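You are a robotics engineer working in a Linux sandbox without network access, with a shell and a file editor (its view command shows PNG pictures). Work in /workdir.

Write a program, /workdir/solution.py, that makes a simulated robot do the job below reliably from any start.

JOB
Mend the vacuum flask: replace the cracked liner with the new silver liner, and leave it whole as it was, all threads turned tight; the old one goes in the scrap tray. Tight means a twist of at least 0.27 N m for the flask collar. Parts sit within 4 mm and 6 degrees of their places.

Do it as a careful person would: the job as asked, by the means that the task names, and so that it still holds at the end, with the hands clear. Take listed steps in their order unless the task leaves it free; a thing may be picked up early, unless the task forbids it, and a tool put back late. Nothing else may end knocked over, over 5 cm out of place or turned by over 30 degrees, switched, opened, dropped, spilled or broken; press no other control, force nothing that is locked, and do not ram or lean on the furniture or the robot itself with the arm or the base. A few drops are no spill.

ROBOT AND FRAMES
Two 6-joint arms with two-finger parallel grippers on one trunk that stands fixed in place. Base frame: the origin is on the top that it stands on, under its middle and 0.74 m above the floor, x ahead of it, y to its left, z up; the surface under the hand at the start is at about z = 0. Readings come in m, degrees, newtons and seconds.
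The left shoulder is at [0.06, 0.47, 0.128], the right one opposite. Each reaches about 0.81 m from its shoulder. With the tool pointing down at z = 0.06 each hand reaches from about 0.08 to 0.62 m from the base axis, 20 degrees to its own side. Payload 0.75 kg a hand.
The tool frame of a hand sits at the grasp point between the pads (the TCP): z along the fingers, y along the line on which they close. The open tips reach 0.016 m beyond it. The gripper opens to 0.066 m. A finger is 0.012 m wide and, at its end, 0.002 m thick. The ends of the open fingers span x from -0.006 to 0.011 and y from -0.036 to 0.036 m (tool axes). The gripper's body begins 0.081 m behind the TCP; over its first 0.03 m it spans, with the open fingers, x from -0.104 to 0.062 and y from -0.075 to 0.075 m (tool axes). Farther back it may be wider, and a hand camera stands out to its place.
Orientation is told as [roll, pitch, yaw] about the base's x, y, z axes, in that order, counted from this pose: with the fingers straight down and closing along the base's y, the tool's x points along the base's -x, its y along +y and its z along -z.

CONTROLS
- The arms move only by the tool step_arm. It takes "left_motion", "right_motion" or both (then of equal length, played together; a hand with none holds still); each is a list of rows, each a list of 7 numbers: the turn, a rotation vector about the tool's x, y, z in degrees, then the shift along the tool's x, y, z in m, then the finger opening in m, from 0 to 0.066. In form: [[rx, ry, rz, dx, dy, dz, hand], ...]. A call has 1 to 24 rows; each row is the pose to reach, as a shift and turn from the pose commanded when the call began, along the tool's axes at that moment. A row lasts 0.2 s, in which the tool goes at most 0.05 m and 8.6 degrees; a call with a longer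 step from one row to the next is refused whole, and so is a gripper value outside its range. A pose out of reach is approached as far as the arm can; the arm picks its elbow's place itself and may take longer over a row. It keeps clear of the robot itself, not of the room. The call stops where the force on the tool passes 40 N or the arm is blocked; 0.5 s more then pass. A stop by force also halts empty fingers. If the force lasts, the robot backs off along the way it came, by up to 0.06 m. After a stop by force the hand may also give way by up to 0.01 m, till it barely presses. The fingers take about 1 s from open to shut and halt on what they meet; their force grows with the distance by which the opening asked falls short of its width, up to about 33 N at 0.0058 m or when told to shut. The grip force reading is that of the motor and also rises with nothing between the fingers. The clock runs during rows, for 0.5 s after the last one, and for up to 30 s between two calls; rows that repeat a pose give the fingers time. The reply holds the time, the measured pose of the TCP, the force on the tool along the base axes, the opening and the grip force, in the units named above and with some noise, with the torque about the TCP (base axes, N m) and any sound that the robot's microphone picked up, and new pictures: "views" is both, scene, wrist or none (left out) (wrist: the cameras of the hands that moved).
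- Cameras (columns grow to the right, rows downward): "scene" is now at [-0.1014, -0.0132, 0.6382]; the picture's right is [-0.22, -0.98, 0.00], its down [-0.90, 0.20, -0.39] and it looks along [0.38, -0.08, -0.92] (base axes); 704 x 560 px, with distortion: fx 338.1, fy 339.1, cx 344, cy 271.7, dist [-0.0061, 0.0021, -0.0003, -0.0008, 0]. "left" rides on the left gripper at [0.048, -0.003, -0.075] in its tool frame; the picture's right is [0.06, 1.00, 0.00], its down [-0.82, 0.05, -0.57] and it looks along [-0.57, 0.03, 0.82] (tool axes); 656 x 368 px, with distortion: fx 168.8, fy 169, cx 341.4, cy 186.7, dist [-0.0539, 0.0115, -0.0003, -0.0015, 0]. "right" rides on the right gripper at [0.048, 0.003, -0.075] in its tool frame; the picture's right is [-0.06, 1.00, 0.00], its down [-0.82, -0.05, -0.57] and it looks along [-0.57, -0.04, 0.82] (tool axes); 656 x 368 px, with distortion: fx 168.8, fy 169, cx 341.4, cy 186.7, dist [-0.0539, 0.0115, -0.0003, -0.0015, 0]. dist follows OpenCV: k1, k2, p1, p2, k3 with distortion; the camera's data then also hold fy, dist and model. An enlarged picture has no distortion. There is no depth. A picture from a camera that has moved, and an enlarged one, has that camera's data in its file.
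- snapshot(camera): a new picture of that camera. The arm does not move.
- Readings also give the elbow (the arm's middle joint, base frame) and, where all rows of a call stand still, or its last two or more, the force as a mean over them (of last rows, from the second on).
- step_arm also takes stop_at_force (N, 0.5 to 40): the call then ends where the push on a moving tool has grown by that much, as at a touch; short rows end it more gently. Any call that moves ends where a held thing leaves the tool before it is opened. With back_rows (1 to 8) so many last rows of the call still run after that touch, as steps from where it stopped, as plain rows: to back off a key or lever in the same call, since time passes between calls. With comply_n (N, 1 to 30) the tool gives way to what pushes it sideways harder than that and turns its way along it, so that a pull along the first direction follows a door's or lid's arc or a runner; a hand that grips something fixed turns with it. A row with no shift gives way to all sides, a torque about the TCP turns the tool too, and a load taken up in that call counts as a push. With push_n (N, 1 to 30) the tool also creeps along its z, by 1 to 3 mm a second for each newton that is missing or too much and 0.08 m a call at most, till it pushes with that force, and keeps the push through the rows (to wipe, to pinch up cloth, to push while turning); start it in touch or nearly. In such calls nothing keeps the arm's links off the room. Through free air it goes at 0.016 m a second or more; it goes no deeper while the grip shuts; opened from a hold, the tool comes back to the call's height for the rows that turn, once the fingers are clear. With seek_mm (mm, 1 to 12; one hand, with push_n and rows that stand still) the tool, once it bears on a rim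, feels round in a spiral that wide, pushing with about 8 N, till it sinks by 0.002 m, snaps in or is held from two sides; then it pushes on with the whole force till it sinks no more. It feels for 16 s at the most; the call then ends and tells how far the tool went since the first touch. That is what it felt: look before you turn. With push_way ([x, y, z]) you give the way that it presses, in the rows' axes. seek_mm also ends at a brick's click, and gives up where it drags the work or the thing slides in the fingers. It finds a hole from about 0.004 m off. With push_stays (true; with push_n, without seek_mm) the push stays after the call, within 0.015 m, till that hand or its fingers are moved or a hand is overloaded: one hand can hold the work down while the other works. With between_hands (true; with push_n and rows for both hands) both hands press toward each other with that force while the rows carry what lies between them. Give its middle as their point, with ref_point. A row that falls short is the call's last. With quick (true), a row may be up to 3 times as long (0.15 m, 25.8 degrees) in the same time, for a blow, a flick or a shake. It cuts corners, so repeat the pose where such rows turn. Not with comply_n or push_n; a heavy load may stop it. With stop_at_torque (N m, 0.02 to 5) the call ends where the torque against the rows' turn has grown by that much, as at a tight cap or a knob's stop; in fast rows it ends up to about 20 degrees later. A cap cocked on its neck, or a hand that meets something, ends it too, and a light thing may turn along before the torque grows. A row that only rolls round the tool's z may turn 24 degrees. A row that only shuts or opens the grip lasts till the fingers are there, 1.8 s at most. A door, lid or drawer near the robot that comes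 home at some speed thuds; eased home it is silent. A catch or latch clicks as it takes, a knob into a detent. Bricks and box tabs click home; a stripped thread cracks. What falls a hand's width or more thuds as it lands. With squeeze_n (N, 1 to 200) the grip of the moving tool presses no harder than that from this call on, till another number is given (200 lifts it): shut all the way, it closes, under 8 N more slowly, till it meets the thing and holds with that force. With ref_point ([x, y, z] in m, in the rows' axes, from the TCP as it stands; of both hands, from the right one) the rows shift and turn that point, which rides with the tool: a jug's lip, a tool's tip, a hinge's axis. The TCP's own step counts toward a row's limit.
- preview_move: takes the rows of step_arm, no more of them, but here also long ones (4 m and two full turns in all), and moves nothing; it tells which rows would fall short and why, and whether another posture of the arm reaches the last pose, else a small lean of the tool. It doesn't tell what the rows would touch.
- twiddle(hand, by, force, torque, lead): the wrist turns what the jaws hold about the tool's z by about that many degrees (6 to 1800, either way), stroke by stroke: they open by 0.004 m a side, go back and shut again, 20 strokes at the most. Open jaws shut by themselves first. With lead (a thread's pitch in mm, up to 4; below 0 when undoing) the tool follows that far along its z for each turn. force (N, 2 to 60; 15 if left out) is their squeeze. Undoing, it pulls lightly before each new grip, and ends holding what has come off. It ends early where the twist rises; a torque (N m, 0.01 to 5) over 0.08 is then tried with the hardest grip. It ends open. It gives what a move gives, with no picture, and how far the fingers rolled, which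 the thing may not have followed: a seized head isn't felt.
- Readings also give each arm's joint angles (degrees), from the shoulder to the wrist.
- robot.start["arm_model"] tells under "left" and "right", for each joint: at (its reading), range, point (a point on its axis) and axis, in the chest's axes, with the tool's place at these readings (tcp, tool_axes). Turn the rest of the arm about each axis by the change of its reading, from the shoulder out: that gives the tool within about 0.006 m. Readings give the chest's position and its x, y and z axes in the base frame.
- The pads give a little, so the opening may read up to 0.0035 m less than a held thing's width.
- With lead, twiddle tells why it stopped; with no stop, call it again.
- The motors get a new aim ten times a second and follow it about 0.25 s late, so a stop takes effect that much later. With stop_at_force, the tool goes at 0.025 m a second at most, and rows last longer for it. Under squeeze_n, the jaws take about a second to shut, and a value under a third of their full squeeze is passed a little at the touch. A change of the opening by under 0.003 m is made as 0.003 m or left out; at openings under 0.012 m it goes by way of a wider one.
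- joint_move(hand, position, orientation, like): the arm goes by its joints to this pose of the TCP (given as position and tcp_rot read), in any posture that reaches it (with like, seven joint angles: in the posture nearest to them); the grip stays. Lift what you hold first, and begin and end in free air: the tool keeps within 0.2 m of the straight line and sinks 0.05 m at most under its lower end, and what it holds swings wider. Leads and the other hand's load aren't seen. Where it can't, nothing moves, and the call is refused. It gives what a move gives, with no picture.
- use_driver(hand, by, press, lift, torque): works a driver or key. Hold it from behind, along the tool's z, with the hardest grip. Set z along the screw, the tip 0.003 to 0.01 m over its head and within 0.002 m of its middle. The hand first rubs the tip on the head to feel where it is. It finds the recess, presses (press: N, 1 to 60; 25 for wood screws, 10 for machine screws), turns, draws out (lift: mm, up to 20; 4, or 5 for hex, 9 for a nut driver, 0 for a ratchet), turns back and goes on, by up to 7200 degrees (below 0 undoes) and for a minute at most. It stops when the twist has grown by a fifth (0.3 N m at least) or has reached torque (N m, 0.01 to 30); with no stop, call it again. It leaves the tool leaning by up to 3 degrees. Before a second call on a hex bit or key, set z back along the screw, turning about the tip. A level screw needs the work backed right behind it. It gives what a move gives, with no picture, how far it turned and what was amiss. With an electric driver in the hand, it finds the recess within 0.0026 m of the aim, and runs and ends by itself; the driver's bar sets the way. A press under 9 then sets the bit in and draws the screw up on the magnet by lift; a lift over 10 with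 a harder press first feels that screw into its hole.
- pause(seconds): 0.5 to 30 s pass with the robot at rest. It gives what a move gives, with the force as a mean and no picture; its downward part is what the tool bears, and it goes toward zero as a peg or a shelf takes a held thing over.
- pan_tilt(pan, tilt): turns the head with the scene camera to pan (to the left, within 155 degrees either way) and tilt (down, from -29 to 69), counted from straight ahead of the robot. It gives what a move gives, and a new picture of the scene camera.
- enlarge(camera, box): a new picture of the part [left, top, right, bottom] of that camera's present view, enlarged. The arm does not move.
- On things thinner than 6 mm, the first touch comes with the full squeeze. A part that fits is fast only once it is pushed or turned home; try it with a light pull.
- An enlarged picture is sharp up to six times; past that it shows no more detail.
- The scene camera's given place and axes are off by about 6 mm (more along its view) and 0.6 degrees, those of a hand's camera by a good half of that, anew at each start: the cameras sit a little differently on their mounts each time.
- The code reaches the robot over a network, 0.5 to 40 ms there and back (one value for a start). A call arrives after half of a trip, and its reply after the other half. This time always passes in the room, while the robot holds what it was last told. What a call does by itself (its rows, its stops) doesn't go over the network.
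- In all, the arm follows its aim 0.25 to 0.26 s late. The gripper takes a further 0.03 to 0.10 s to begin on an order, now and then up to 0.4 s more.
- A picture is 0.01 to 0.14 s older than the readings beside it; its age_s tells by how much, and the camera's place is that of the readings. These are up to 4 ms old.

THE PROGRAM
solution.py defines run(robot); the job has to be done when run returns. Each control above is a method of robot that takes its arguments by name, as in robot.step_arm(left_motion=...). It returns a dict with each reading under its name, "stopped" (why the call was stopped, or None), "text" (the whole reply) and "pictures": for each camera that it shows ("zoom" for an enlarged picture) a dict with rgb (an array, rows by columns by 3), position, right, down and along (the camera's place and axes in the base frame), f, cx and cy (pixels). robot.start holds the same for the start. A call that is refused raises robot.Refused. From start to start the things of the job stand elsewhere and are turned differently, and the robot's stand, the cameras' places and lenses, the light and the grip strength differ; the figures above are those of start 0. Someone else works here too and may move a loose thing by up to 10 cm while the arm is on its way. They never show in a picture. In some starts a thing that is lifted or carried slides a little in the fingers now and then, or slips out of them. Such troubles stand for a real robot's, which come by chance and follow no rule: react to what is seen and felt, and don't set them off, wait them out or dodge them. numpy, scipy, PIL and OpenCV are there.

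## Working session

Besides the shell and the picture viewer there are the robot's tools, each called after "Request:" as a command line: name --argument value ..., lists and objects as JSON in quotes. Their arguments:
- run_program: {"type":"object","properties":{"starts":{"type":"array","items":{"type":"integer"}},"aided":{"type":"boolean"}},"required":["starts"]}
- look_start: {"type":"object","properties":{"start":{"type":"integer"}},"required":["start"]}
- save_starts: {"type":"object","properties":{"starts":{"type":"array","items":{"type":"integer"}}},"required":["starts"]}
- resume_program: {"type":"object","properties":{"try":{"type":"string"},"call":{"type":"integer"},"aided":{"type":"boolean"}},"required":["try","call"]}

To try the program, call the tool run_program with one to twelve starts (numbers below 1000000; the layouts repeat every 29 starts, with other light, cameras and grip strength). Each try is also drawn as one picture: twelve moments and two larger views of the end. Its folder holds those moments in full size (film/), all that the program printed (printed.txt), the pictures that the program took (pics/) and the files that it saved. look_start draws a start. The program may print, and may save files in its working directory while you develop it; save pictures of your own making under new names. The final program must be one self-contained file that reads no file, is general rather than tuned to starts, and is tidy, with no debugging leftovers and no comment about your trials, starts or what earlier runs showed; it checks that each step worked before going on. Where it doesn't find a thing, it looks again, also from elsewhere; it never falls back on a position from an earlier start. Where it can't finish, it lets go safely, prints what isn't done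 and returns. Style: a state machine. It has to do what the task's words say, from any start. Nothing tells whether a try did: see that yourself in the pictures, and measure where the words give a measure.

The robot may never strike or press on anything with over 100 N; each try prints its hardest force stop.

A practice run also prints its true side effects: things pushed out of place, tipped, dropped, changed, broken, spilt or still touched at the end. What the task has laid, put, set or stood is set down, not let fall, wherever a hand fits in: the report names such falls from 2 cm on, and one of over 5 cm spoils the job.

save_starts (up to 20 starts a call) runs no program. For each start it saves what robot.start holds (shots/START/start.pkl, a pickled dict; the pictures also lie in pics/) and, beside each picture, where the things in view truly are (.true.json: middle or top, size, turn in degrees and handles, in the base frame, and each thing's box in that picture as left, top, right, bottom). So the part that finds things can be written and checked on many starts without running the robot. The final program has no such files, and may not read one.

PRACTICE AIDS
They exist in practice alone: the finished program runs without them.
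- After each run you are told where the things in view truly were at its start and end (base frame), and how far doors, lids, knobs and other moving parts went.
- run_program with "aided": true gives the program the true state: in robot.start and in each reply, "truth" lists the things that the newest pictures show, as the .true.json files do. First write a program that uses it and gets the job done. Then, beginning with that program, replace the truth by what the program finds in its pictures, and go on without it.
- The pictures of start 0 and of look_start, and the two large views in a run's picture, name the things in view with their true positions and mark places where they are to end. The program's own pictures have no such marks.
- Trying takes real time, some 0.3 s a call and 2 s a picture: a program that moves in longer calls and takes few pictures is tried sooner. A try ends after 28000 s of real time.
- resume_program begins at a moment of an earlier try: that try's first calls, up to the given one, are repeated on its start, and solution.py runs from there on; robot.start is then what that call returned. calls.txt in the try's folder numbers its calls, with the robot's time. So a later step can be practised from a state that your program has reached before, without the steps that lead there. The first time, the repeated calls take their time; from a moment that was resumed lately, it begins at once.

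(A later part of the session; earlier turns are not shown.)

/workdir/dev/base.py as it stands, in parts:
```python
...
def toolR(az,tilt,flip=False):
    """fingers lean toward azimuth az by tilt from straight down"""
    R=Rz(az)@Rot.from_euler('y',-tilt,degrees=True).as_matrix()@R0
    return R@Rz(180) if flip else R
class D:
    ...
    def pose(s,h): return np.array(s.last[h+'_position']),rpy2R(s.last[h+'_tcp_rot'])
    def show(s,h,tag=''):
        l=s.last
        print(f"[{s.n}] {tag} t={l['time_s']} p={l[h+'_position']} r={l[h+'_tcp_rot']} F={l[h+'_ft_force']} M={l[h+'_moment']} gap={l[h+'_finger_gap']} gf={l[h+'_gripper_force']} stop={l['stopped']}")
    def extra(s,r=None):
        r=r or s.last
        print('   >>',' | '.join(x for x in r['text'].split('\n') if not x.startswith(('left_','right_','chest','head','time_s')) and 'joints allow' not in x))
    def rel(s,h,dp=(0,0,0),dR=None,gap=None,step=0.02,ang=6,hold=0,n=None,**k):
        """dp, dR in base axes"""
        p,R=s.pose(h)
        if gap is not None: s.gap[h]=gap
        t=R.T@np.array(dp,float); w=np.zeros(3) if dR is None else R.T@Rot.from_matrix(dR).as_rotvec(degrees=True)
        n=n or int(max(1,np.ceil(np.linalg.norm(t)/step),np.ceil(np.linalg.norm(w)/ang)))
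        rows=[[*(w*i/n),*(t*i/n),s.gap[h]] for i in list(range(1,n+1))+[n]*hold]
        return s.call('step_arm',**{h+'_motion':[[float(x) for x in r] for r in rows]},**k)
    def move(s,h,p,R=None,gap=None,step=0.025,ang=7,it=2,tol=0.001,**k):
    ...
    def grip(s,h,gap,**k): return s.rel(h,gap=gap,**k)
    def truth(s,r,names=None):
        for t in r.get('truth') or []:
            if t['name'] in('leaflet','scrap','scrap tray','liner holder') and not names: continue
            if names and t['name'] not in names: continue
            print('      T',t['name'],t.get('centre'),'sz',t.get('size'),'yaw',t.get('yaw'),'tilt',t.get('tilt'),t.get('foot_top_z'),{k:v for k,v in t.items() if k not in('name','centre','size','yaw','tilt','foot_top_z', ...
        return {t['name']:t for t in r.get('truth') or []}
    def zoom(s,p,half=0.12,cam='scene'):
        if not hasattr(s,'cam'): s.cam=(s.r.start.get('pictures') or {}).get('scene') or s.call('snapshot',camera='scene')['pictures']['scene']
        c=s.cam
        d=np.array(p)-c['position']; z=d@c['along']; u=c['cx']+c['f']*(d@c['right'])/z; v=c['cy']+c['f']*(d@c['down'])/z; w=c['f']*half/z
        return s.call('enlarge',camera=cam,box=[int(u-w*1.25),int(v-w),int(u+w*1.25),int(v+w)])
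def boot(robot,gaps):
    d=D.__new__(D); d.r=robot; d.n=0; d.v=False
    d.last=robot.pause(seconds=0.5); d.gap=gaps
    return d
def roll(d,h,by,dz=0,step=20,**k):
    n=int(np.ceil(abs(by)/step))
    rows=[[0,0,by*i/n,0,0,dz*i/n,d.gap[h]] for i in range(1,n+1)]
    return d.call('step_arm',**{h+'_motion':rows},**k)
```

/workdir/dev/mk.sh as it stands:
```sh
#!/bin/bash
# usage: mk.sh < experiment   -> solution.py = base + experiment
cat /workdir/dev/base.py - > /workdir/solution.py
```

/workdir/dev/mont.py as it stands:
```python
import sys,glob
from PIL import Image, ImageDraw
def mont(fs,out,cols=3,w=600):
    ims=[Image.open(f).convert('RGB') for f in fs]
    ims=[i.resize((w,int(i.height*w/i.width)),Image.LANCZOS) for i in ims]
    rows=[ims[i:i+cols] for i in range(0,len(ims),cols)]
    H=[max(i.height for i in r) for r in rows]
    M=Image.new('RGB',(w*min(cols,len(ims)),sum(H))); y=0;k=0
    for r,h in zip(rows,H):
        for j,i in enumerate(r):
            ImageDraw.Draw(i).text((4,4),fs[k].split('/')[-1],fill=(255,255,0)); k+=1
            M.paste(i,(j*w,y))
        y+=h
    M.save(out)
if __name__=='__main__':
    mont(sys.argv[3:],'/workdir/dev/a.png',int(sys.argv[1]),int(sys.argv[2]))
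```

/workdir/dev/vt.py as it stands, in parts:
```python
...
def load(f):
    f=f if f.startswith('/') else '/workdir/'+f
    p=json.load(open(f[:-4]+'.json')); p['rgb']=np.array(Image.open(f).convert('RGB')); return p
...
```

```bash
cd /workdir; grep -v casing runs/022_start0/printed.txt | head -24; dev/mk.sh <<'EOF'
def run(robot):
    d=boot(robot,{'left':0.0,'right':0.0})
    h='right'; R=toolR(0,0); F=np.array([.152,-.081,.15])
    N=['flask collar','flask casing']
    def look(names=N,p=F,half=.08): return d.truth(d.zoom(p,half),names)
    d.show(h); d.show('left')
    for i in range(7):
        r=roll(d,h,5,step=1); d.show(h); d.show('left'); d.extra(); look()
EOF
```

```text
[2] open t=399.6 p=[0.1491, -0.0856, 0.1966] r=[-0.1, 0.7, -96.2] F=[0.6, 1.4, -1.5] M=[0.2, -0.04, 0.16] gap=0.066 gf=0.0 stop=None
      T flask collar [0.151, -0.082, 0.164] sz [0.085, 0.083, 0.067] yaw -104.0 tilt 1 [0.13, 0.198] 
[5] back t=403.7 p=[0.1493, -0.0866, 0.1987] r=[-0.3, 0.3, -124.3] F=[0.1, 1.0, 0.9] M=[-0.21, 0.1, 0.01] gap=0.066 gf=0.0 stop=None
   >> 
      T flask collar [0.151, -0.081, 0.164] sz [0.085, 0.083, 0.067] yaw -104.0 tilt 0 [0.13, 0.198] 
[8] shut t=405.9 p=[0.1482, -0.0861, 0.199] r=[-0.3, 0.4, -123.7] F=[-0.1, -5.1, 0.5] M=[-0.07, 0.0, -0.03] gap=0.048 gf=33.0 stop=None
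[9]  t=408.2 p=[0.1471, -0.086, 0.1989] r=[-0.4, -0.1, 155.1] F=[0.4, -4.4, 0.4] M=[-0.42, 0.22, 0.04] gap=0.0479 gf=32.6 stop=None
   >> 
      T flask collar [0.15, -0.082, 0.163] sz [0.085, 0.083, 0.067] yaw 175.0 tilt 1 [0.129, 0.197] 
[11]  t=410.6 p=[0.146, -0.0857, 0.1986] r=[0.3, -0.3, 73.3] F=[-0.9, -3.9, 0.4] M=[-0.19, 0.27, 0.1] gap=0.0479 gf=32.5 stop=None
   >> 
      T flask collar [0.149, -0.082, 0.163] sz [0.085, 0.083, 0.067] yaw 94.0 tilt 1 [0.128, 0.197] 
[13]  t=413.0 p=[0.148, -0.0864, 0.1974] r=[0.3, 0.0, -9.1] F=[1.5, 2.3, 4.1] M=[-0.86, 0.24, 0.08] gap=0.0478 gf=32.0 stop=None
   >> 
      T flask collar [0.15, -0.082, 0.161] sz [0.085, 0.083, 0.067] yaw 11.0 tilt 1 [0.127, 0.196] 
[15]  t=415.4 p=[0.1465, -0.0855, 0.1969] r=[-0.1, 0.4, -90.9] F=[0.3, -1.2, 1.3] M=[-0.53, 0.35, 0.09] gap=0.0479 gf=32.1 stop=None
   >> 
      T flask collar [0.149, -0.081, 0.161] sz [0.085, 0.083, 0.067] yaw -70.0 tilt 1 [0.126, 0.195] 
[18] open t=417.1 p=[0.147, -0.0845, 0.1996] r=[-0.1, 0.6, -91.3] F=[-1.4, -6.2, -5.0] M=[0.24, -0.04, 0.04] gap=0.0659 gf=0.0 stop=None
      T flask collar [0.151, -0.081, 0.16] sz [0.085, 0.083, 0.067] yaw -70.0 tilt 0 [0.126, 0.194] 
[20] back t=421.1 p=[0.1474, -0.0849, 0.2] r=[-0.2, 0.6, -117.3] F=[0.6, 0.6, -0.3] M=[-0.12, 0.08, -0.01] gap=0.0659 gf=0.1 stop=None
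   >> 
      T flask collar [0.151, -0.081, 0.16] sz [0.085, 0.083, 0.067] yaw -70.0 tilt 0 [0.126, 0.194] 
[23] shut t=423.5 p=[0.149, -0.0826, 0.1984] r=[-0.2, 1.3, -116.7] F=[2.1, 6.3, 9.6] M=[-0.31, 0.23, 0.03] gap=0.0479 gf=32.8 stop=None
```

Request:
resume_program --try "runs/022_start0" --call 316 --aided true

```text
start 0: the program ran to its end; ended at 445 s after 16 calls; force stops 0; side effects: vf collar is still touched; vf case is still touched; picture: runs/023_start0/film.png
truly, at the start (base frame, m): flask casing middle [0.126, -0.126, 0.068], turned -105.0 degrees; new silver liner middle [0.0, -0.33, 0.088], turned 3.0 degrees; flask collar middle [0.133, -0.102, 0.157], turned -105.0 degrees; flask cup middle [0.133, -0.102, 0.194], turned -105.0 degrees; scrap top [0.128, 0.231, 0.004], turned -60.0 degrees; leaflet middle [0.348, -0.162, 0.133], turned -99.0 degrees; liner holder middle [0.102, -0.3, 0.02], turned -90.0 degrees
truly, at the end (base frame, m): flask casing middle [0.142, -0.053, 0.069], turned 77.0 degrees; new silver liner middle [0.0, -0.33, 0.088], turned 3.0 degrees; cork middle [0.275, -0.573, 0.018], turned 88.0 degrees; flask collar middle [0.137, -0.079, 0.157], turned -28.0 degrees; flask cup middle [0.28, -0.473, 0.024], turned -109.0 degrees; cracked liner middle [0.137, -0.077, 0.101], turned 77.0 degrees; scrap top [0.128, 0.231, 0.004], turned -60.0 degrees; scrap tray middle [0.128, 0.231, 0.02], turned -60.0 degrees; leaflet middle [0.369, -0.173, 0.133], turned -93.0 degrees; liner holder middle [0.102, -0.3, 0.02], turned -90.0 degrees
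 yaw 88.0 tilt 1 [0.0, 0.136] 
      T flask collar [0.146, -0.081, 0.157] sz [0.085, 0.083, 0.067] yaw -13.0 tilt 1 [0.123, 0.191] 
[6]  t=438.6 p=[0.142, -0.0835, 0.1952] r=[-0.2, 1.0, -65.9] F=[-2.3, -1.1, -0.1] M=[-0.34, 0.33, 0.64] gap=0.0479 gf=32.7 stop=None
[6]  t=438.6 p=[0.1489, -0.0067, 0.0844] r=[3.3, -59.7, -84.1] F=[3.5, -0.3, -0.1] M=[0.0, 0.01, -0.26] gap=0.0098 gf=33.2 stop=None
   >> 
      T flask casing [0.147, -0.055, 0.068] sz [0.132, 0.082, 0.135] yaw 86.0 tilt 1 [0.0, 0.136] 
      T flask collar [0.145, -0.081, 0.157] sz [0.085, 0.083, 0.067] yaw -18.0 tilt 1 [0.123, 0.191] 
[8]  t=440.2 p=[0.1403, -0.0834, 0.1951] r=[-0.3, 0.9, -70.2] F=[-3.0, 0.1, 2.9] M=[-0.45, 0.35, 0.79] gap=0.0479 gf=33.1 stop=None
[8]  t=440.2 p=[0.151, -0.0064, 0.084] r=[3.3, -59.7, -83.9] F=[3.9, 0.7, -1.4] M=[-0.15, -0.06, -0.33] gap=0.0098 gf=32.9 stop=None
   >> 
      T flask casing [0.146, -0.055, 0.068] sz [0.132, 0.082, 0.135] yaw 83.0 tilt 0 [0.0, 0.136] 
      T flask collar [0.143, -0.08, 0.157] sz [0.085, 0.083, 0.067] yaw -21.0 tilt 0 [0.123, 0.191] 
[10]  t=441.8 p=[0.1388, -0.0827, 0.1952] r=[-0.5, 1.1, -74.3] F=[-4.3, -1.1, 0.1] M=[0.01, 0.23, 0.97] gap=0.048 gf=32.8 stop=None
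[10]  t=441.8 p=[0.1524, -0.0061, 0.084] r=[3.4, -59.7, -83.8] F=[5.1, -0.2, -0.5] M=[-0.05, -0.01, -0.37] gap=0.0098 gf=33.0 stop=None
   >> 
      T flask casing [0.145, -0.054, 0.068] sz [0.132, 0.082, 0.135] yaw 81.0 tilt 0 [0.0, 0.136] 
      T flask collar [0.141, -0.079, 0.157] sz [0.085, 0.083, 0.067] yaw -23.0 tilt 1 [0.123, 0.191] 
[12]  t=443.4 p=[0.1357, -0.0821, 0.1953] r=[-0.7, 1.1, -78.7] F=[-5.5, -1.0, 0.2] M=[0.02, 0.37, 1.05] gap=0.0481 gf=32.8 stop=None
[12]  t=443.4 p=[0.153, -0.006, 0.0842] r=[3.6, -59.7, -84.0] F=[6.3, -0.2, 1.3] M=[0.08, -0.05, -0.37] gap=0.01 gf=33.1 stop=None
   >> 
      T flask casing [0.143, -0.053, 0.068] sz [0.132, 0.082, 0.135] yaw 78.0 tilt 1 [0.0, 0.137] 
      T flask collar [0.138, -0.078, 0.157] sz [0.085, 0.083, 0.067] yaw -27.0 tilt 1 [0.123, 0.191] 
[14]  t=445.0 p=[0.1352, -0.0816, 0.1955] r=[-0.8, 1.1, -83.7] F=[-5.1, 2.0, 0.8] M=[-0.24, 0.32, 1.0] gap=0.0486 gf=32.9 stop=None
[14]  t=445.0 p=[0.1538, -0.0065, 0.0851] r=[3.4, -59.9, -83.7] F=[7.8, -3.3, 0.4] M=[0.31, -0.07, -0.31] gap=0.01 gf=32.9 stop=None
   >> 
      T flask casing [0.142, -0.053, 0.069] sz [0.132, 0.082, 0.135] yaw 77.0 tilt 1 [0.0, 0.138] 
      T flask collar [0.137, -0.079, 0.157] sz [0.085, 0.083, 0.067] yaw -28.0 tilt 1 [0.123, 0.192]
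```

```bash
cd /workdir; head -14 runs/023_start0/printed.txt; tail -18 runs/023_start0/calls.txt;  python3 dev/mont.py 3 640 $(ls runs/023_start0/pics/*.png | tail -3)
```

```text
[0]  t=433.9 p=[0.1463, -0.0838, 0.1951] r=[0.5, 0.7, -55.0] F=[-0.5, 0.4, -0.2] M=[0.01, 0.14, -0.34] gap=0.0479 gf=33.5 stop=None
[0]  t=433.9 p=[0.145, -0.0075, 0.084] r=[2.5, -59.8, -83.7] F=[-0.8, -1.1, -1.1] M=[-0.08, -0.07, 0.12] gap=0.0097 gf=32.7 stop=None
[1]  t=435.4 p=[0.1456, -0.0838, 0.1951] r=[0.5, 0.7, -56.7] F=[-0.2, 0.6, 1.4] M=[-0.02, 0.06, 0.41] gap=0.0479 gf=32.8 stop=None
[1]  t=435.4 p=[0.1466, -0.0073, 0.0841] r=[3.1, -59.7, -84.2] F=[2.1, -0.1, -1.2] M=[-0.07, -0.02, -0.23] gap=0.0097 gf=33.1 stop=None
   >> 
      T flask casing [0.15, -0.055, 0.068] sz [0.132, 0.082, 0.135] yaw 91.0 tilt 1 [0.0, 0.137] 
      T flask collar [0.149, -0.081, 0.157] sz [0.085, 0.083, 0.067] yaw -9.0 tilt 1 [0.123, 0.192] 
[4]  t=437.1 p=[0.1428, -0.0838, 0.195] r=[0.1, 0.8, -61.1] F=[-1.0, 1.3, 0.4] M=[-0.01, 0.11, 0.5] gap=0.0479 gf=32.7 stop=None
[4]  t=437.1 p=[0.1484, -0.0067, 0.0843] r=[3.2, -59.7, -84.2] F=[2.4, -0.6, -1.1] M=[-0.11, 0.01, -0.28] gap=0.0098 gf=33.1 stop=None
   >> 
      T flask casing [0.148, -0.055, 0.068] sz [0.132, 0.082, 0.135] yaw 88.0 tilt 1 [0.0, 0.136] 
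      T flask collar [0.146, -0.081, 0.157] sz [0.085, 0.083, 0.067] yaw -13.0 tilt 1 [0.123, 0.191] 
[6]  t=438.6 p=[0.142, -0.0835, 0.1952] r=[-0.2, 1.0, -65.9] F=[-2.3, -1.1, -0.1] M=[-0.34, 0.33, 0.64] gap=0.0479 gf=32.7 stop=None
[6]  t=438.6 p=[0.1489, -0.0067, 0.0844] r=[3.3, -59.7, -84.1] F=[3.5, -0.3, -0.1] M=[0.0, 0.01, -0.26] gap=0.0098 gf=33.2 stop=None
315 432.8 s step_arm
316 432.8 s enlarge
317 433.9 s pause
318 435.4 s step_arm
319 435.4 s snapshot
320 435.5 s enlarge
321 437.1 s step_arm
322 437.1 s enlarge
323 438.6 s step_arm
324 438.7 s enlarge
325 440.2 s step_arm
326 440.3 s enlarge
327 441.8 s step_arm
328 441.9 s enlarge
329 443.4 s step_arm
330 443.4 s enlarge
331 445.0 s step_arm
332 445.0 s enlarge
```

View /workdir/dev/a.png

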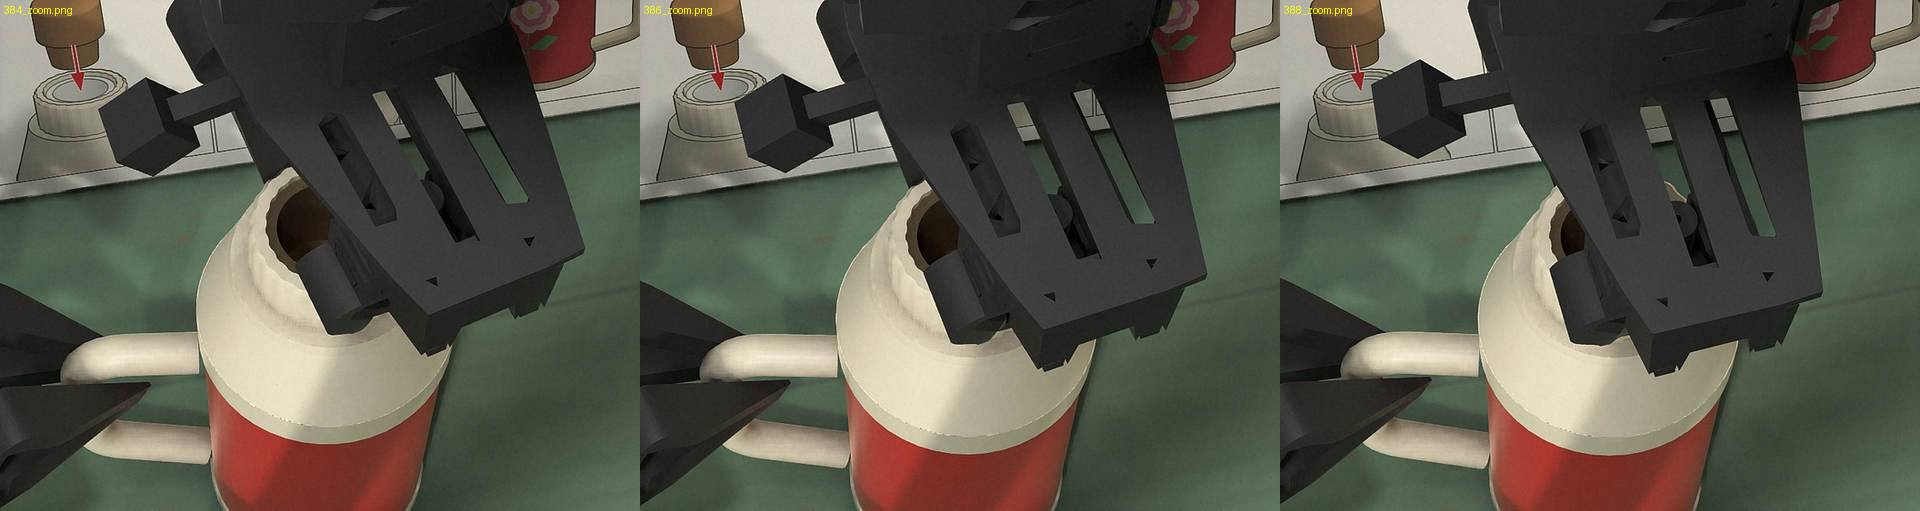

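```bash
cd /workdir
dev/mk.sh <<'EOF'
def run(robot):
    d=boot(robot,{'left':0.0,'right':0.0})
    h='right'; R=toolR(0,0); F=np.array([.146,-.081,.19])
    def look(names,p=F,half=.07): return d.truth(d.zoom(p,half),names)
    roll(d,h,-8,step=4); d.show(h); d.grip(h,.066); d.show('left')
    d.rel(h,[0,0,.07]); look(['flask collar','flask casing'])
    d.move(h,[.16,-.25,.28],R,it=1); d.move(h,[.25,-.45,.28],R,it=1)
    d.move(h,[.273,-.572,.10],R); d.move(h,[.273,-.572,.038],R); d.grip(h,0); d.show(h,'cork'); look(['cork'],[.275,-.573,.03])
    d.move(h,[.273,-.572,.12],R,it=1); d.move(h,[.25,-.45,.28],R,it=1); d.move(h,[.15,-.25,.28],R,it=1)
    d.move(h,[.142,-.084,.26],R); d.move(h,[.142,-.084,.238],R);d.show(h)
    t=look(['cork','flask collar','cracked liner'])
    e=np.array(t['flask collar']['centre'])-t['cork']['centre']; e[2]=0
    d.move(h,d.pose(h)[0]+e); look(['cork'])
    for i in range(7):
        d.rel(h,[0,0,-.006],step=.002); d.show(h); d.extra(); look(['cork'])
EOF
```

```text
(no output)
```

Request:
resume_program --try "runs/023_start0" --call 324 --aided true

```text
start 0: the program ran to its end; ended at 475 s after 39 calls; force stops 0; side effects: vf cork is still touched; vf case is still touched; picture: runs/024_start0/film.png
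truly, at the start (base frame, m): flask casing middle [0.126, -0.126, 0.068], turned -105.0 degrees; new silver liner middle [0.0, -0.33, 0.088], turned 3.0 degrees; flask collar middle [0.133, -0.102, 0.157], turned -105.0 degrees; flask cup middle [0.133, -0.102, 0.194], turned -105.0 degrees; scrap top [0.128, 0.231, 0.004], turned -60.0 degrees; leaflet middle [0.348, -0.162, 0.133], turned -99.0 degrees; liner holder middle [0.102, -0.3, 0.02], turned -90.0 degrees
truly, at the end (base frame, m): flask casing middle [0.148, -0.055, 0.068], turned 90.0 degrees; new silver liner middle [0.0, -0.33, 0.088], turned 3.0 degrees; cork middle [0.147, -0.081, 0.191], turned 87.0 degrees; flask collar middle [0.148, -0.08, 0.157], turned -14.0 degrees; flask cup middle [0.28, -0.473, 0.024], turned -109.0 degrees; cracked liner middle [0.148, -0.079, 0.1], turned 91.0 degrees; scrap top [0.128, 0.231, 0.004], turned -60.0 degrees; scrap tray middle [0.128, 0.231, 0.02], turned -60.0 degrees; leaflet middle [0.369, -0.173, 0.133], turned -93.0 degrees; liner holder middle [0.102, -0.3, 0.02], turned -90.0 degrees
132, 0.082, 0.135] yaw 90.0 tilt 0 [0.0, 0.136] 
      T flask collar [0.148, -0.081, 0.157] sz [0.085, 0.083, 0.067] yaw -14.0 tilt 0 [0.123, 0.191] 
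[12] cork t=454.3 p=[0.2725, -0.5723, 0.0361] r=[-0.1, 0.0, -0.3] F=[2.3, -1.6, 4.5] M=[0.09, 0.24, 0.05] gap=0.0328 gf=33.3 stop=None
      T cork [0.275, -0.575, 0.018] sz [0.035, 0.035, 0.036] yaw 88.0 tilt 0 [0.0, 0.036] 
[20]  t=464.7 p=[0.1432, -0.0829, 0.2346] r=[-0.1, 0.4, -0.2] F=[1.4, 9.3, 3.2] M=[-0.23, 0.0, -0.04] gap=0.0328 gf=32.9 stop=None
      T cork [0.15, -0.079, 0.215] sz [0.035, 0.035, 0.036] yaw 86.0 tilt 3 [0.196, 0.234] 
      T flask collar [0.148, -0.08, 0.157] sz [0.085, 0.083, 0.067] yaw -14.0 tilt 0 [0.123, 0.191] 
      T cracked liner [0.149, -0.079, 0.1] sz [0.064, 0.064, 0.176] yaw 90.0 tilt 0 [0.012, 0.188] 
      T cork [0.147, -0.081, 0.215] sz [0.035, 0.035, 0.036] yaw 86.0 tilt 3 [0.196, 0.234] 
[25]  t=467.4 p=[0.1398, -0.0847, 0.2291] r=[-0.1, 0.4, -0.1] F=[2.9, 9.8, 3.9] M=[-0.25, 0.08, 0.01] gap=0.0328 gf=33.6 stop=None
   >> 
      T cork [0.147, -0.081, 0.21] sz [0.035, 0.035, 0.036] yaw 86.0 tilt 3 [0.191, 0.229] 
[27]  t=468.6 p=[0.1398, -0.0845, 0.2243] r=[-0.1, 0.4, -0.1] F=[2.3, 8.9, 3.7] M=[-0.2, 0.08, 0.04] gap=0.0328 gf=33.1 stop=None
   >> 
      T cork [0.147, -0.08, 0.205] sz [0.035, 0.035, 0.036] yaw 86.0 tilt 3 [0.186, 0.224] 
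[29]  t=469.8 p=[0.1395, -0.0844, 0.2178] r=[-0.1, 0.4, -0.1] F=[2.9, 8.5, 3.4] M=[-0.21, 0.02, 0.0] gap=0.0328 gf=33.2 stop=None
   >> 
      T cork [0.147, -0.08, 0.198] sz [0.035, 0.035, 0.036] yaw 86.0 tilt 3 [0.179, 0.218] 
[31]  t=471.0 p=[0.1393, -0.0848, 0.212] r=[-0.1, 0.4, -0.1] F=[2.3, 8.9, 3.2] M=[-0.22, 0.05, -0.01] gap=0.0328 gf=33.2 stop=None
   >> 
      T cork [0.147, -0.081, 0.192] sz [0.035, 0.035, 0.036] yaw 87.0 tilt 3 [0.173, 0.212] 
[33]  t=472.2 p=[0.1393, -0.0845, 0.2105] r=[0.7, 0.2, -0.1] F=[1.7, 8.2, 8.6] M=[-0.26, 0.11, 0.0] gap=0.0328 gf=32.8 stop=None
   >> 
      T cork [0.147, -0.08, 0.191] sz [0.035, 0.035, 0.036] yaw 87.0 tilt 3 [0.172, 0.21] 
[35]  t=473.6 p=[0.1391, -0.0853, 0.2098] r=[1.6, 0.0, -0.1] F=[2.0, 6.5, 13.7] M=[-0.3, 0.11, 0.01] gap=0.0328 gf=33.1 stop=None
   >> 
      T cork [0.147, -0.081, 0.191] sz [0.035, 0.035, 0.036] yaw 87.0 tilt 3 [0.172, 0.21] 
[37]  t=474.9 p=[0.1391, -0.0857, 0.2094] r=[2.3, -0.2, -0.1] F=[2.4, 7.7, 16.5] M=[-0.37, 0.06, 0.03] gap=0.0326 gf=33.5 stop=None
   >> 
      T cork [0.147, -0.081, 0.191] sz [0.035, 0.035, 0.036] yaw 87.0 tilt 3 [0.172, 0.21]
```

```bash
cd /workdir; tail -3 runs/024_start0/calls.txt; dev/mk.sh <<'EOF'
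def run(robot):
    d=boot(robot,{'left':0.0,'right':0.0})
    h='right'; R=toolR(0,0); F=np.array([.146,-.081,.19])
    def look(names,p=F,half=.07): return d.truth(d.zoom(p,half),names)
    d.rel(h,[0,0,.016]); d.show(h); d.grip(h,.066)
    d.rel(h,[0,0,.07]); look(['cork'])
    d.move(h,[.16,-.25,.28],R,it=1); d.move(h,[.25,-.45,.28],R,it=1)
    d.move(h,[.278,-.471,.10],R); d.move(h,[.278,-.471,.040],R); d.grip(h,0); d.show(h,'cup'); look(['flask cup'],[.28,-.473,.03])
    d.move(h,[.278,-.471,.12],R,it=1); d.move(h,[.25,-.45,.29],R,it=1); d.move(h,[.15,-.25,.29],R,it=1)
    d.move(h,[.142,-.084,.28],R); d.move(h,[.142,-.084,.256],R);d.show(h)
    t=look(['flask cup','flask collar'])
    e=np.array(t['flask collar']['centre'])-t['flask cup']['centre']; e[2]=0
    d.move(h,d.pose(h)[0]+e); look(['flask cup'])
    d.rel(h,[0,0,-.022],step=.002); d.show(h); look(['flask cup'])
    for i in range(8):
        d.rel(h,[0,0,-.006],step=.002); d.show(h); d.extra(); look(['flask cup'])
EOF
```

```text
361 473.6 s enlarge
362 474.9 s step_arm
363 475.0 s enlarge
```

Request:
resume_program --try "runs/024_start0" --call 363 --aided true

```text
start 0: the program ran to its end; ended at 514 s after 43 calls; force stops 0; side effects: vf cup is still touched; vf case is still touched; picture: runs/025_start0/film.png
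truly, at the start (base frame, m): flask casing middle [0.126, -0.126, 0.068], turned -105.0 degrees; new silver liner middle [0.0, -0.33, 0.088], turned 3.0 degrees; flask collar middle [0.133, -0.102, 0.157], turned -105.0 degrees; flask cup middle [0.133, -0.102, 0.194], turned -105.0 degrees; scrap top [0.128, 0.231, 0.004], turned -60.0 degrees; leaflet middle [0.348, -0.162, 0.133], turned -99.0 degrees; liner holder middle [0.102, -0.3, 0.02], turned -90.0 degrees
truly, at the end (base frame, m): flask casing middle [0.148, -0.055, 0.068], turned 90.0 degrees; new silver liner middle [0.0, -0.33, 0.088], turned 3.0 degrees; flask collar middle [0.148, -0.08, 0.157], turned -14.0 degrees; flask cup middle [0.148, -0.081, 0.195], turned -110.0 degrees; scrap top [0.128, 0.231, 0.004], turned -60.0 degrees; scrap tray middle [0.128, 0.231, 0.02], turned -60.0 degrees; leaflet middle [0.369, -0.173, 0.133], turned -93.0 degrees; liner holder middle [0.102, -0.3, 0.02], turned -90.0 degrees
r=[0.2, 0.1, 0.1] F=[2.0, 9.5, 4.0] M=[-0.23, 0.07, -0.02] gap=0.0569 gf=33.4 stop=None
      T flask collar [0.148, -0.08, 0.157] sz [0.085, 0.083, 0.067] yaw -14.0 tilt 0 [0.123, 0.19] 
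      T flask cup [0.146, -0.08, 0.239] sz [0.059, 0.058, 0.047] yaw -110.0 tilt 3 [0.214, 0.265] 
      T flask cup [0.147, -0.081, 0.239] sz [0.059, 0.058, 0.047] yaw -110.0 tilt 3 [0.214, 0.265] 
[25]  t=504.1 p=[0.1434, -0.0838, 0.2356] r=[0.3, 0.0, 0.2] F=[1.6, 9.2, 3.0] M=[-0.19, 0.09, -0.01] gap=0.0569 gf=32.6 stop=None
      T flask cup [0.148, -0.08, 0.219] sz [0.059, 0.058, 0.047] yaw -110.0 tilt 3 [0.193, 0.244] 
[27]  t=505.3 p=[0.1435, -0.0841, 0.2297] r=[0.4, 0.0, 0.2] F=[2.2, 8.5, 5.0] M=[-0.28, 0.06, -0.02] gap=0.0569 gf=33.0 stop=None
   >> 
      T flask cup [0.148, -0.08, 0.213] sz [0.059, 0.058, 0.047] yaw -110.0 tilt 3 [0.187, 0.238] 
[29]  t=506.5 p=[0.1433, -0.0845, 0.2234] r=[0.3, 0.1, 0.2] F=[1.9, 8.0, 3.2] M=[-0.3, 0.11, 0.01] gap=0.0569 gf=32.7 stop=None
   >> 
      T flask cup [0.148, -0.08, 0.207] sz [0.059, 0.058, 0.047] yaw -110.0 tilt 3 [0.181, 0.232] 
[31]  t=507.7 p=[0.1434, -0.0845, 0.2183] r=[0.4, 0.1, 0.2] F=[0.7, 8.0, 4.5] M=[-0.26, 0.06, -0.04] gap=0.0569 gf=33.3 stop=None
   >> 
      T flask cup [0.148, -0.08, 0.202] sz [0.059, 0.058, 0.047] yaw -110.0 tilt 3 [0.176, 0.227] 
[33]  t=508.9 p=[0.1432, -0.0849, 0.2128] r=[0.4, 0.0, 0.2] F=[1.0, 8.8, 4.5] M=[-0.29, 0.05, -0.01] gap=0.0569 gf=33.3 stop=None
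   >> 
      T flask cup [0.148, -0.081, 0.196] sz [0.059, 0.058, 0.047] yaw -110.0 tilt 3 [0.171, 0.222] 
[35]  t=510.1 p=[0.1433, -0.085, 0.2122] r=[1.1, -0.1, 0.2] F=[0.7, 6.7, 8.7] M=[-0.4, 0.06, 0.0] gap=0.0569 gf=33.2 stop=None
   >> 
      T flask cup [0.148, -0.081, 0.195] sz [0.059, 0.058, 0.047] yaw -110.0 tilt 4 [0.17, 0.221] 
[37]  t=511.5 p=[0.1432, -0.0858, 0.2125] r=[2.0, -0.3, 0.3] F=[0.0, 4.3, 14.6] M=[-0.57, 0.14, 0.01] gap=0.0569 gf=33.4 stop=None
   >> 
      T flask cup [0.148, -0.081, 0.196] sz [0.059, 0.058, 0.047] yaw -110.0 tilt 5 [0.17, 0.222] 
[39]  t=512.9 p=[0.1435, -0.0862, 0.212] r=[2.7, -0.6, 0.4] F=[1.8, 5.5, 18.2] M=[-0.63, 0.07, 0.08] gap=0.0568 gf=33.0 stop=None
   >> 
      T flask cup [0.148, -0.081, 0.196] sz [0.059, 0.058, 0.047] yaw -110.0 tilt 4 [0.17, 0.222] 
[41]  t=514.0 p=[0.1437, -0.0861, 0.211] r=[3.4, -0.7, 0.2] F=[0.6, 5.1, 23.8] M=[-0.8, 0.03, 0.04] gap=0.0566 gf=32.1 stop=None
   >> 
      T flask cup [0.148, -0.081, 0.195] sz [0.059, 0.058, 0.047] yaw -110.0 tilt 4 [0.17, 0.221]
```

```bash
cd /workdir; tail -3 runs/025_start0/calls.txt; grep -i "heard" runs/025_start0/printed.txt; dev/mk.sh <<'EOF'
def run(robot):
    d=boot(robot,{'left':0.0,'right':0.0})
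    h='right'; R=toolR(0,0); F=np.array([.146,-.081,.19])
    def look(names,p=F,half=.07): return d.truth(d.zoom(p,half),names)
    d.rel(h,[0,0,.022]); d.show(h); d.extra(); look(['flask cup']); d.grip(h,.066); d.extra(); look(['flask cup'])
    d.rel(h,[0,0,.05]); look(['flask cup']); d.grip(h,0.02)
    d.move(h,[.1435,-.084,.242],R)
    for i in range(7):
        d.rel(h,[0,0,-.006],step=.002); d.show(h); d.extra(); look(['flask cup'])
    d.rel(h,[0,0,.05]); d.grip(h,.066); d.move(h,[.1435,-.084,.25],R); d.move(h,[.1435,-.084,.21],R,it=1); d.grip(h,0)
    for i in range(4):
        d.rel(h,[0,0,.006],step=.002); d.show(h); d.extra(); look(['flask cup'])
EOF
```

```text
404 512.9 s enlarge
405 514.0 s step_arm
406 514.1 s enlarge
```

Request:
resume_program --try "runs/025_start0" --call 406 --aided true

```text
start 0: the program ran to its end; ended at 541 s after 39 calls; force stops 1, the hardest at 40 N; side effects: vf cup is still touched; vf case is still touched; picture: runs/026_start0/film.png
truly, at the start (base frame, m): flask casing middle [0.126, -0.126, 0.068], turned -105.0 degrees; new silver liner middle [0.0, -0.33, 0.088], turned 3.0 degrees; flask collar middle [0.133, -0.102, 0.157], turned -105.0 degrees; flask cup middle [0.133, -0.102, 0.194], turned -105.0 degrees; scrap top [0.128, 0.231, 0.004], turned -60.0 degrees; leaflet middle [0.348, -0.162, 0.133], turned -99.0 degrees; liner holder middle [0.102, -0.3, 0.02], turned -90.0 degrees
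truly, at the end (base frame, m): flask casing middle [0.147, -0.055, 0.068], turned 90.0 degrees; new silver liner middle [0.0, -0.33, 0.088], turned 3.0 degrees; cork middle [0.148, -0.081, 0.191], turned 87.0 degrees; flask collar middle [0.147, -0.082, 0.157], turned -14.0 degrees; flask cup middle [0.148, -0.081, 0.206], turned -107.0 degrees; scrap top [0.128, 0.231, 0.004], turned -60.0 degrees; scrap tray middle [0.128, 0.231, 0.02], turned -60.0 degrees; leaflet middle [0.369, -0.173, 0.133], turned -93.0 degrees; liner holder middle [0.102, -0.3, 0.02], turned -90.0 degrees
 sz [0.059, 0.058, 0.047] yaw -106.0 tilt 0 [0.17, 0.217] 
[17]  t=526.1 p=[0.1434, -0.0836, 0.2347] r=[2.6, -0.6, 0.1] F=[1.5, 5.1, 30.8] M=[-0.53, 0.19, 0.04] gap=0.0196 gf=0.5 stop=None
   >> 
      T flask cup [0.148, -0.08, 0.194] sz [0.059, 0.058, 0.047] yaw -106.0 tilt 0 [0.17, 0.217] 
[19]  t=527.3 p=[0.1434, -0.0836, 0.2347] r=[3.4, -0.8, 0.0] F=[1.4, 4.5, 39.2] M=[-0.63, 0.24, 0.05] gap=0.0198 gf=0.9 stop=None
   >> 
      T flask cup [0.148, -0.08, 0.194] sz [0.059, 0.058, 0.047] yaw -106.0 tilt 0 [0.17, 0.217] 
[21]  t=528.2 p=[0.1433, -0.0837, 0.2353] r=[3.7, -0.8, 0.0] F=[-1.1, -4.7, 0.4] M=[0.15, 0.0, 0.0] gap=0.0196 gf=0.5 stop=stopped in row 2 (right hand): the force on the tool passed its limit at 40 N (the readings are from after the stop); the commanded pose is now the measured one
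   >> stops so far: 1, the hardest at 40 N | stopped in row 2 (right hand): the force on the tool passed its limit at 40 N (the readings are from after the stop); the commanded pose is now the measured one
      T flask cup [0.148, -0.08, 0.194] sz [0.059, 0.058, 0.047] yaw -106.0 tilt 0 [0.17, 0.217] 
[23]  t=529.4 p=[0.1434, -0.0836, 0.2352] r=[4.0, -0.9, 0.0] F=[1.8, 4.4, 12.6] M=[-0.37, 0.14, 0.0] gap=0.0197 gf=0.3 stop=None
   >> stops so far: 1, the hardest at 40 N
      T flask cup [0.148, -0.08, 0.194] sz [0.059, 0.058, 0.047] yaw -106.0 tilt 0 [0.17, 0.217] 
[31]  t=537.1 p=[0.1428, -0.084, 0.2049] r=[-0.9, 0.1, 0.0] F=[-1.8, -3.6, -12.0] M=[0.37, -0.21, -0.01] gap=0.0565 gf=33.1 stop=None
   >> stops so far: 1, the hardest at 40 N
      T flask cup [0.148, -0.08, 0.195] sz [0.059, 0.058, 0.047] yaw -106.0 tilt 0 [0.171, 0.218] 
[33]  t=538.3 p=[0.1427, -0.0848, 0.2089] r=[-1.3, 0.2, 0.0] F=[-1.6, -5.2, -16.0] M=[0.3, -0.18, 0.0] gap=0.0565 gf=32.4 stop=None
   >> stops so far: 1, the hardest at 40 N
      T flask cup [0.147, -0.081, 0.198] sz [0.059, 0.058, 0.047] yaw -106.0 tilt 0 [0.174, 0.222] 
[35]  t=539.7 p=[0.1429, -0.0851, 0.2166] r=[-1.5, 0.3, 0.0] F=[-1.4, -4.3, -4.2] M=[0.25, -0.04, 0.0] gap=0.0565 gf=32.7 stop=None
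   >> heard: pop | stops so far: 1, the hardest at 40 N
      T flask cup [0.148, -0.082, 0.2] sz [0.059, 0.058, 0.047] yaw -106.0 tilt 3 [0.175, 0.226] 
[37]  t=540.9 p=[0.1427, -0.0851, 0.2229] r=[-1.4, 0.3, 0.0] F=[-2.1, -4.9, -5.3] M=[0.2, -0.05, -0.04] gap=0.0564 gf=32.5 stop=None
   >> stops so far: 1, the hardest at 40 N
      T flask cup [0.148, -0.081, 0.206] sz [0.059, 0.058, 0.047] yaw -107.0 tilt 3 [0.181, 0.232]
```

```bash
cd /workdir; head -24 runs/026_start0/printed.txt
```

```text
[1]  t=516.1 p=[0.1435, -0.0865, 0.2153] r=[1.9, -0.4, 0.3] F=[-1.7, -3.9, -5.6] M=[0.24, -0.1, -0.01] gap=0.0566 gf=32.2 stop=None
   >> 
      T flask cup [0.147, -0.082, 0.199] sz [0.059, 0.058, 0.047] yaw -108.0 tilt 1 [0.175, 0.223] 
   >> 
      T flask cup [0.148, -0.081, 0.195] sz [0.059, 0.058, 0.047] yaw -106.0 tilt 0 [0.171, 0.219] 
      T flask cup [0.148, -0.081, 0.195] sz [0.059, 0.058, 0.047] yaw -106.0 tilt 0 [0.171, 0.219] 
[11]  t=522.3 p=[0.1435, -0.0835, 0.2361] r=[0.0, 0.0, 0.0] F=[1.8, 1.6, 6.6] M=[-0.23, 0.11, 0.03] gap=0.0194 gf=0.0 stop=None
   >> 
      T flask cup [0.148, -0.081, 0.195] sz [0.059, 0.058, 0.047] yaw -106.0 tilt 0 [0.171, 0.219] 
[13]  t=523.5 p=[0.1431, -0.0829, 0.235] r=[0.6, -0.1, 0.1] F=[1.6, 3.8, 18.3] M=[-0.44, 0.09, -0.01] gap=0.0197 gf=0.6 stop=None
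   >> 
      T flask cup [0.148, -0.08, 0.194] sz [0.059, 0.058, 0.047] yaw -106.0 tilt 1 [0.17, 0.219] 
[15]  t=524.7 p=[0.1434, -0.0834, 0.2345] r=[1.6, -0.4, 0.1] F=[1.9, 3.3, 24.0] M=[-0.47, 0.19, 0.04] gap=0.0197 gf=0.2 stop=None
   >> heard: snap
      T flask cup [0.148, -0.08, 0.194] sz [0.059, 0.058, 0.047] yaw -106.0 tilt 0 [0.17, 0.217] 
[17]  t=526.1 p=[0.1434, -0.0836, 0.2347] r=[2.6, -0.6, 0.1] F=[1.5, 5.1, 30.8] M=[-0.53, 0.19, 0.04] gap=0.0196 gf=0.5 stop=None
   >> 
      T flask cup [0.148, -0.08, 0.194] sz [0.059, 0.058, 0.047] yaw -106.0 tilt 0 [0.17, 0.217] 
[19]  t=527.3 p=[0.1434, -0.0836, 0.2347] r=[3.4, -0.8, 0.0] F=[1.4, 4.5, 39.2] M=[-0.63, 0.24, 0.05] gap=0.0198 gf=0.9 stop=None
   >> 
      T flask cup [0.148, -0.08, 0.194] sz [0.059, 0.058, 0.047] yaw -106.0 tilt 0 [0.17, 0.217] 
[21]  t=528.2 p=[0.1433, -0.0837, 0.2353] r=[3.7, -0.8, 0.0] F=[-1.1, -4.7, 0.4] M=[0.15, 0.0, 0.0] gap=0.0196 gf=0.5 stop=stopped in row 2 (right hand): the force on the tool passed its limit at 40 N (the readings are from after the stop); the commanded pose is now the measured one
   >> stops so far: 1, the hardest at 40 N | stopped in row 2 (right hand): the force on the tool passed its limit at 40 N (the readings are from after the stop); the commanded pose is now the measured one
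      T flask cup [0.148, -0.08, 0.194] sz [0.059, 0.058, 0.047] yaw -106.0 tilt 0 [0.17, 0.217] 
```

```bash
cd /workdir
python3 - <<'EOF'
import pickle,json,numpy as np
s=pickle.load(open('shots/0/start.pkl','rb'))
for h in ('left','right'):
    m=s['arm_model'][h]; print(h,{k:(v if k!='joints' else '') for k,v in m.items()} if isinstance(m,dict) else m)
    if 'joints' in m:
        for j in m['joints']: print('  ',j)
print([k for k in s])
for i in range(20):
    t={x['name']:x for x in json.load(open(f'shots/{i}/pics/000_scene.true.json'))} if isinstance(json.load(open(f'shots/{i}/pics/000_scene.true.json')),list) else None
    if t is None:
        j=json.load(open(f'shots/{i}/pics/000_scene.true.json')); t={x['name']:x for x in j[[k for k in j if isinstance(j[k],list)][0]]}
    f=lambda n:(t[n].get('centre') or t[n].get('top'))[:2]+[t[n].get('yaw')] if n in t else None
    print(i,'cup',f('flask cup'),'lin',f('new silver liner'),'tray',f('scrap'),'hold',f('liner holder'),'leaf',f('leaflet'))
print(t['leaflet'],t['liner holder'],t['scrap'])
EOF
```

```text
left {'at': [-0.08, -2.69, 0.0, 80.76, 0.02, 102.59, -0.26], 'range': [[-175.0, 175.0], [-104.0, 70.0], [0.0, 0.0], [2.0, 178.0], [-175.0, 175.0], [-105.0, 126.0], [-175.0, 175.0]], 'point': [[0.06, 0.47, -0.048], [0.06, 0.47, 0.0], [0.06, 0.47, 0.0], [0.1054, 0.4701, 0.3025], [0.3011, 0.4703, 0.3438], [0.3989, 0.4705, 0.3645], [0.3977, 0.4704, 0.2597]], 'axis': [[0.0, 0.0, -1.0], [-0.0014, 1.0, 0.0], [0.0, 0.0, 0.0], [-0.0014, 1.0, 0.0], [-0.9784, -0.0014, -0.2066], [-0.0013, 1.0, -0.0004], [0.0116, 0.0004, 0.9999]], 'slides': [False, False, False, False, False, False, False], 'tcp': [0.3967, 0.4704, 0.1647], 'tool_axes': [[-0.9999, 0.0025, 0.0108], [0.0024, 1.0, -0.0005], [-0.0108, -0.0004, -0.9999]]}
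right {'at': [13.41, -8.46, 0.0, 86.16, -0.04, 102.7, 13.28], 'range': [[-175.0, 175.0], [-104.0, 70.0], [0.0, 0.0], [2.0, 178.0], [-175.0, 175.0], [-105.0, 126.0], [-175.0, 175.0]], 'point': [[0.06, -0.47, -0.048], [0.06, -0.47, 0.0], [0.06, -0.47, 0.0], [0.0743, -0.4666, 0.3055], [0.2644, -0.4213, 0.3482], [0.3595, -0.3986, 0.3695], [0.3588, -0.3988, 0.2647]], 'axis': [[0.0, 0.0, 1.0], [-0.2319, 0.9727, 0.0], [0.0, 0.0, 0.0], [-0.2319, 0.9727, 0.0], [0.9504, 0.2266, 0.2132], [-0.2317, 0.9728, -0.0006], [-0.0065, -0.0022, -1.0]], 'slides': [False, False, False, False, False, False, False], 'tcp': [0.3582, -0.3991, 0.1697], 'tool_axes': [[-1.0, -0.0013, 0.0057], [-0.0013, 1.0, -0.0022], [-0.0057, -0.0022, -1.0]]}
['stopped', 'text', 'time_s', 'left_position', 'left_tcp_rot', 'left_ft_force', 'left_moment', 'left_finger_gap', 'left_gripper_force', 'left_joint angles', 'left_elbow', 'right_position', 'right_tcp_rot', 'right_ft_force', 'right_moment', 'right_finger_gap', 'right_gripper_force', 'right_joint angles', 'right_elbow', 'chest position', 'chest axes', 'head pan, tilt', 'pictures', 'arm_model']
0 cup [0.133, -0.102, -105.0] lin [0.0, -0.33, 3.0] tray [0.128, 0.231, -60.0] hold [0.102, -0.3, -90.0] leaf [0.348, -0.162, -99.0]
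1 cup [0.187, -0.092, -6.0] lin [0.192, -0.197, 172.0] tray [0.098, 0.218, -84.0] hold [0.202, -0.3, -90.0] leaf [0.463, -0.01, -76.0]
2 cup [0.234, 0.034, -43.0] lin [0.065, -0.222, 178.0] tray [0.056, 0.189, -82.0] hold [0.202, -0.25, -90.0] leaf [0.47, 0.081, -96.0]
3 cup [0.113, -0.118, -143.0] lin [0.14, 0.019, -12.0] tray [0.199, 0.226, -62.0] hold [0.152, -0.3, -90.0] leaf [0.451, -0.048, -88.0]
4 cup [0.215, -0.067, -58.0] lin [0.328, -0.229, -3.0] tray [0.187, 0.226, -58.0] hold [0.202, -0.3, -90.0] leaf [0.498, -0.021, -85.0]
5 cup [0.25, 0.006, -133.0] lin [0.09, -0.196, 85.0] tray [0.086, 0.206, -100.0] hold [0.202, -0.25, -90.0] leaf [0.466, 0.017, -85.0]
6 cup [0.219, -0.08, -108.0] lin [0.199, -0.387, 11.0] tray [0.151, 0.214, -61.0] hold [0.152, -0.3, -90.0] leaf [0.419, -0.177, -85.0]
7 cup [0.151, -0.006, -110.0] lin [0.059, -0.165, -15.0] tray [0.173, 0.236, -73.0] hold [0.152, -0.3, -90.0] leaf [0.435, 0.022, -91.0]
8 cup [0.208, -0.04, -58.0] lin [0.335, -0.252, 162.0] tray [0.08, 0.207, -96.0] hold [0.202, -0.25, -90.0] leaf [0.442, 0.06, -93.0]
9 cup [0.197, -0.098, -92.0] lin [0.027, -0.218, 73.0] tray [0.033, 0.193, -92.0] hold [0.152, -0.3, -90.0] leaf [0.402, -0.03, -79.0]
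10 cup [0.204, -0.044, -133.0] lin [-0.032, -0.1, 104.0] tray [0.265, 0.279, -111.0] hold [0.152, -0.25, -90.0] leaf [0.431, -0.145, -84.0]
11 cup [0.138, -0.08, -46.0] lin [0.269, -0.33, -88.0] tray [0.158, 0.133, -96.0] hold [0.202, -0.25, -90.0] leaf [0.381, -0.004, -88.0]
12 cup [0.16, 0.056, 7.0] lin [-0.011, 0.17, -74.0] tray [0.156, -0.151, 83.0] hold [0.098, 0.25, 90.0] leaf None
13 cup [0.163, -0.003, -174.0] lin [-0.152, 0.185, 24.0] tray [0.041, -0.195, 94.0] hold [0.048, 0.2, 90.0] leaf None
14 cup [0.11, 0.005, 81.0] lin [-0.023, 0.141, 81.0] tray [0.18, -0.225, 95.0] hold None leaf None
15 cup [0.142, -0.036, -75.0] lin [-0.016, -0.22, 77.0] tray [0.151, 0.198, -107.0] hold [0.152, -0.3, -90.0] leaf [0.393, -0.129, -88.0]
16 cup [0.096, -0.1, -102.0] lin [0.286, -0.438, 34.0] tray [0.214, 0.206, -76.0] hold [0.189, -0.281, -64.0] leaf None
17 cup [0.129, -0.028, -65.0] lin [0.254, -0.174, -88.0] tray [0.145, 0.212, -94.0] hold [0.152, -0.3, -90.0] leaf [0.428, -0.068, -93.0]
18 cup [0.161, 0.06, -100.0] lin [0.175, -0.119, 17.0] tray [0.217, 0.263, -77.0] hold [0.202, -0.25, -90.0] leaf None
19 cup [0.168, -0.007, -84.0] lin [0.038, -0.212, -56.0] tray [0.044, 0.192, -116.0] hold [0.152, -0.3, -90.0] leaf [0.41, -0.172, -105.0]
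{'name': 'leaflet', 'centre': [0.41, -0.172, 0.133], 'size': [0.42, 0.193, 0.265], 'yaw': -105.0, 'tilt': 0, 'foot_top_z': [0.0, 0.265], 'box': [365, 50, 634, 251]} {'name': 'liner holder', 'centre': [0.152, -0.3, 0.02], 'size': [0.1, 0.1, 0.04], 'yaw': -90.0, 'tilt': 0, 'foot_top_z': [0.0, 0.04], 'box': [479, 267, 530, 316]} {'name': 'scrap', 'top': [0.044, 0.192, 0.004], 'size': [0.224, 0.134], 'yaw': -116.0}
```

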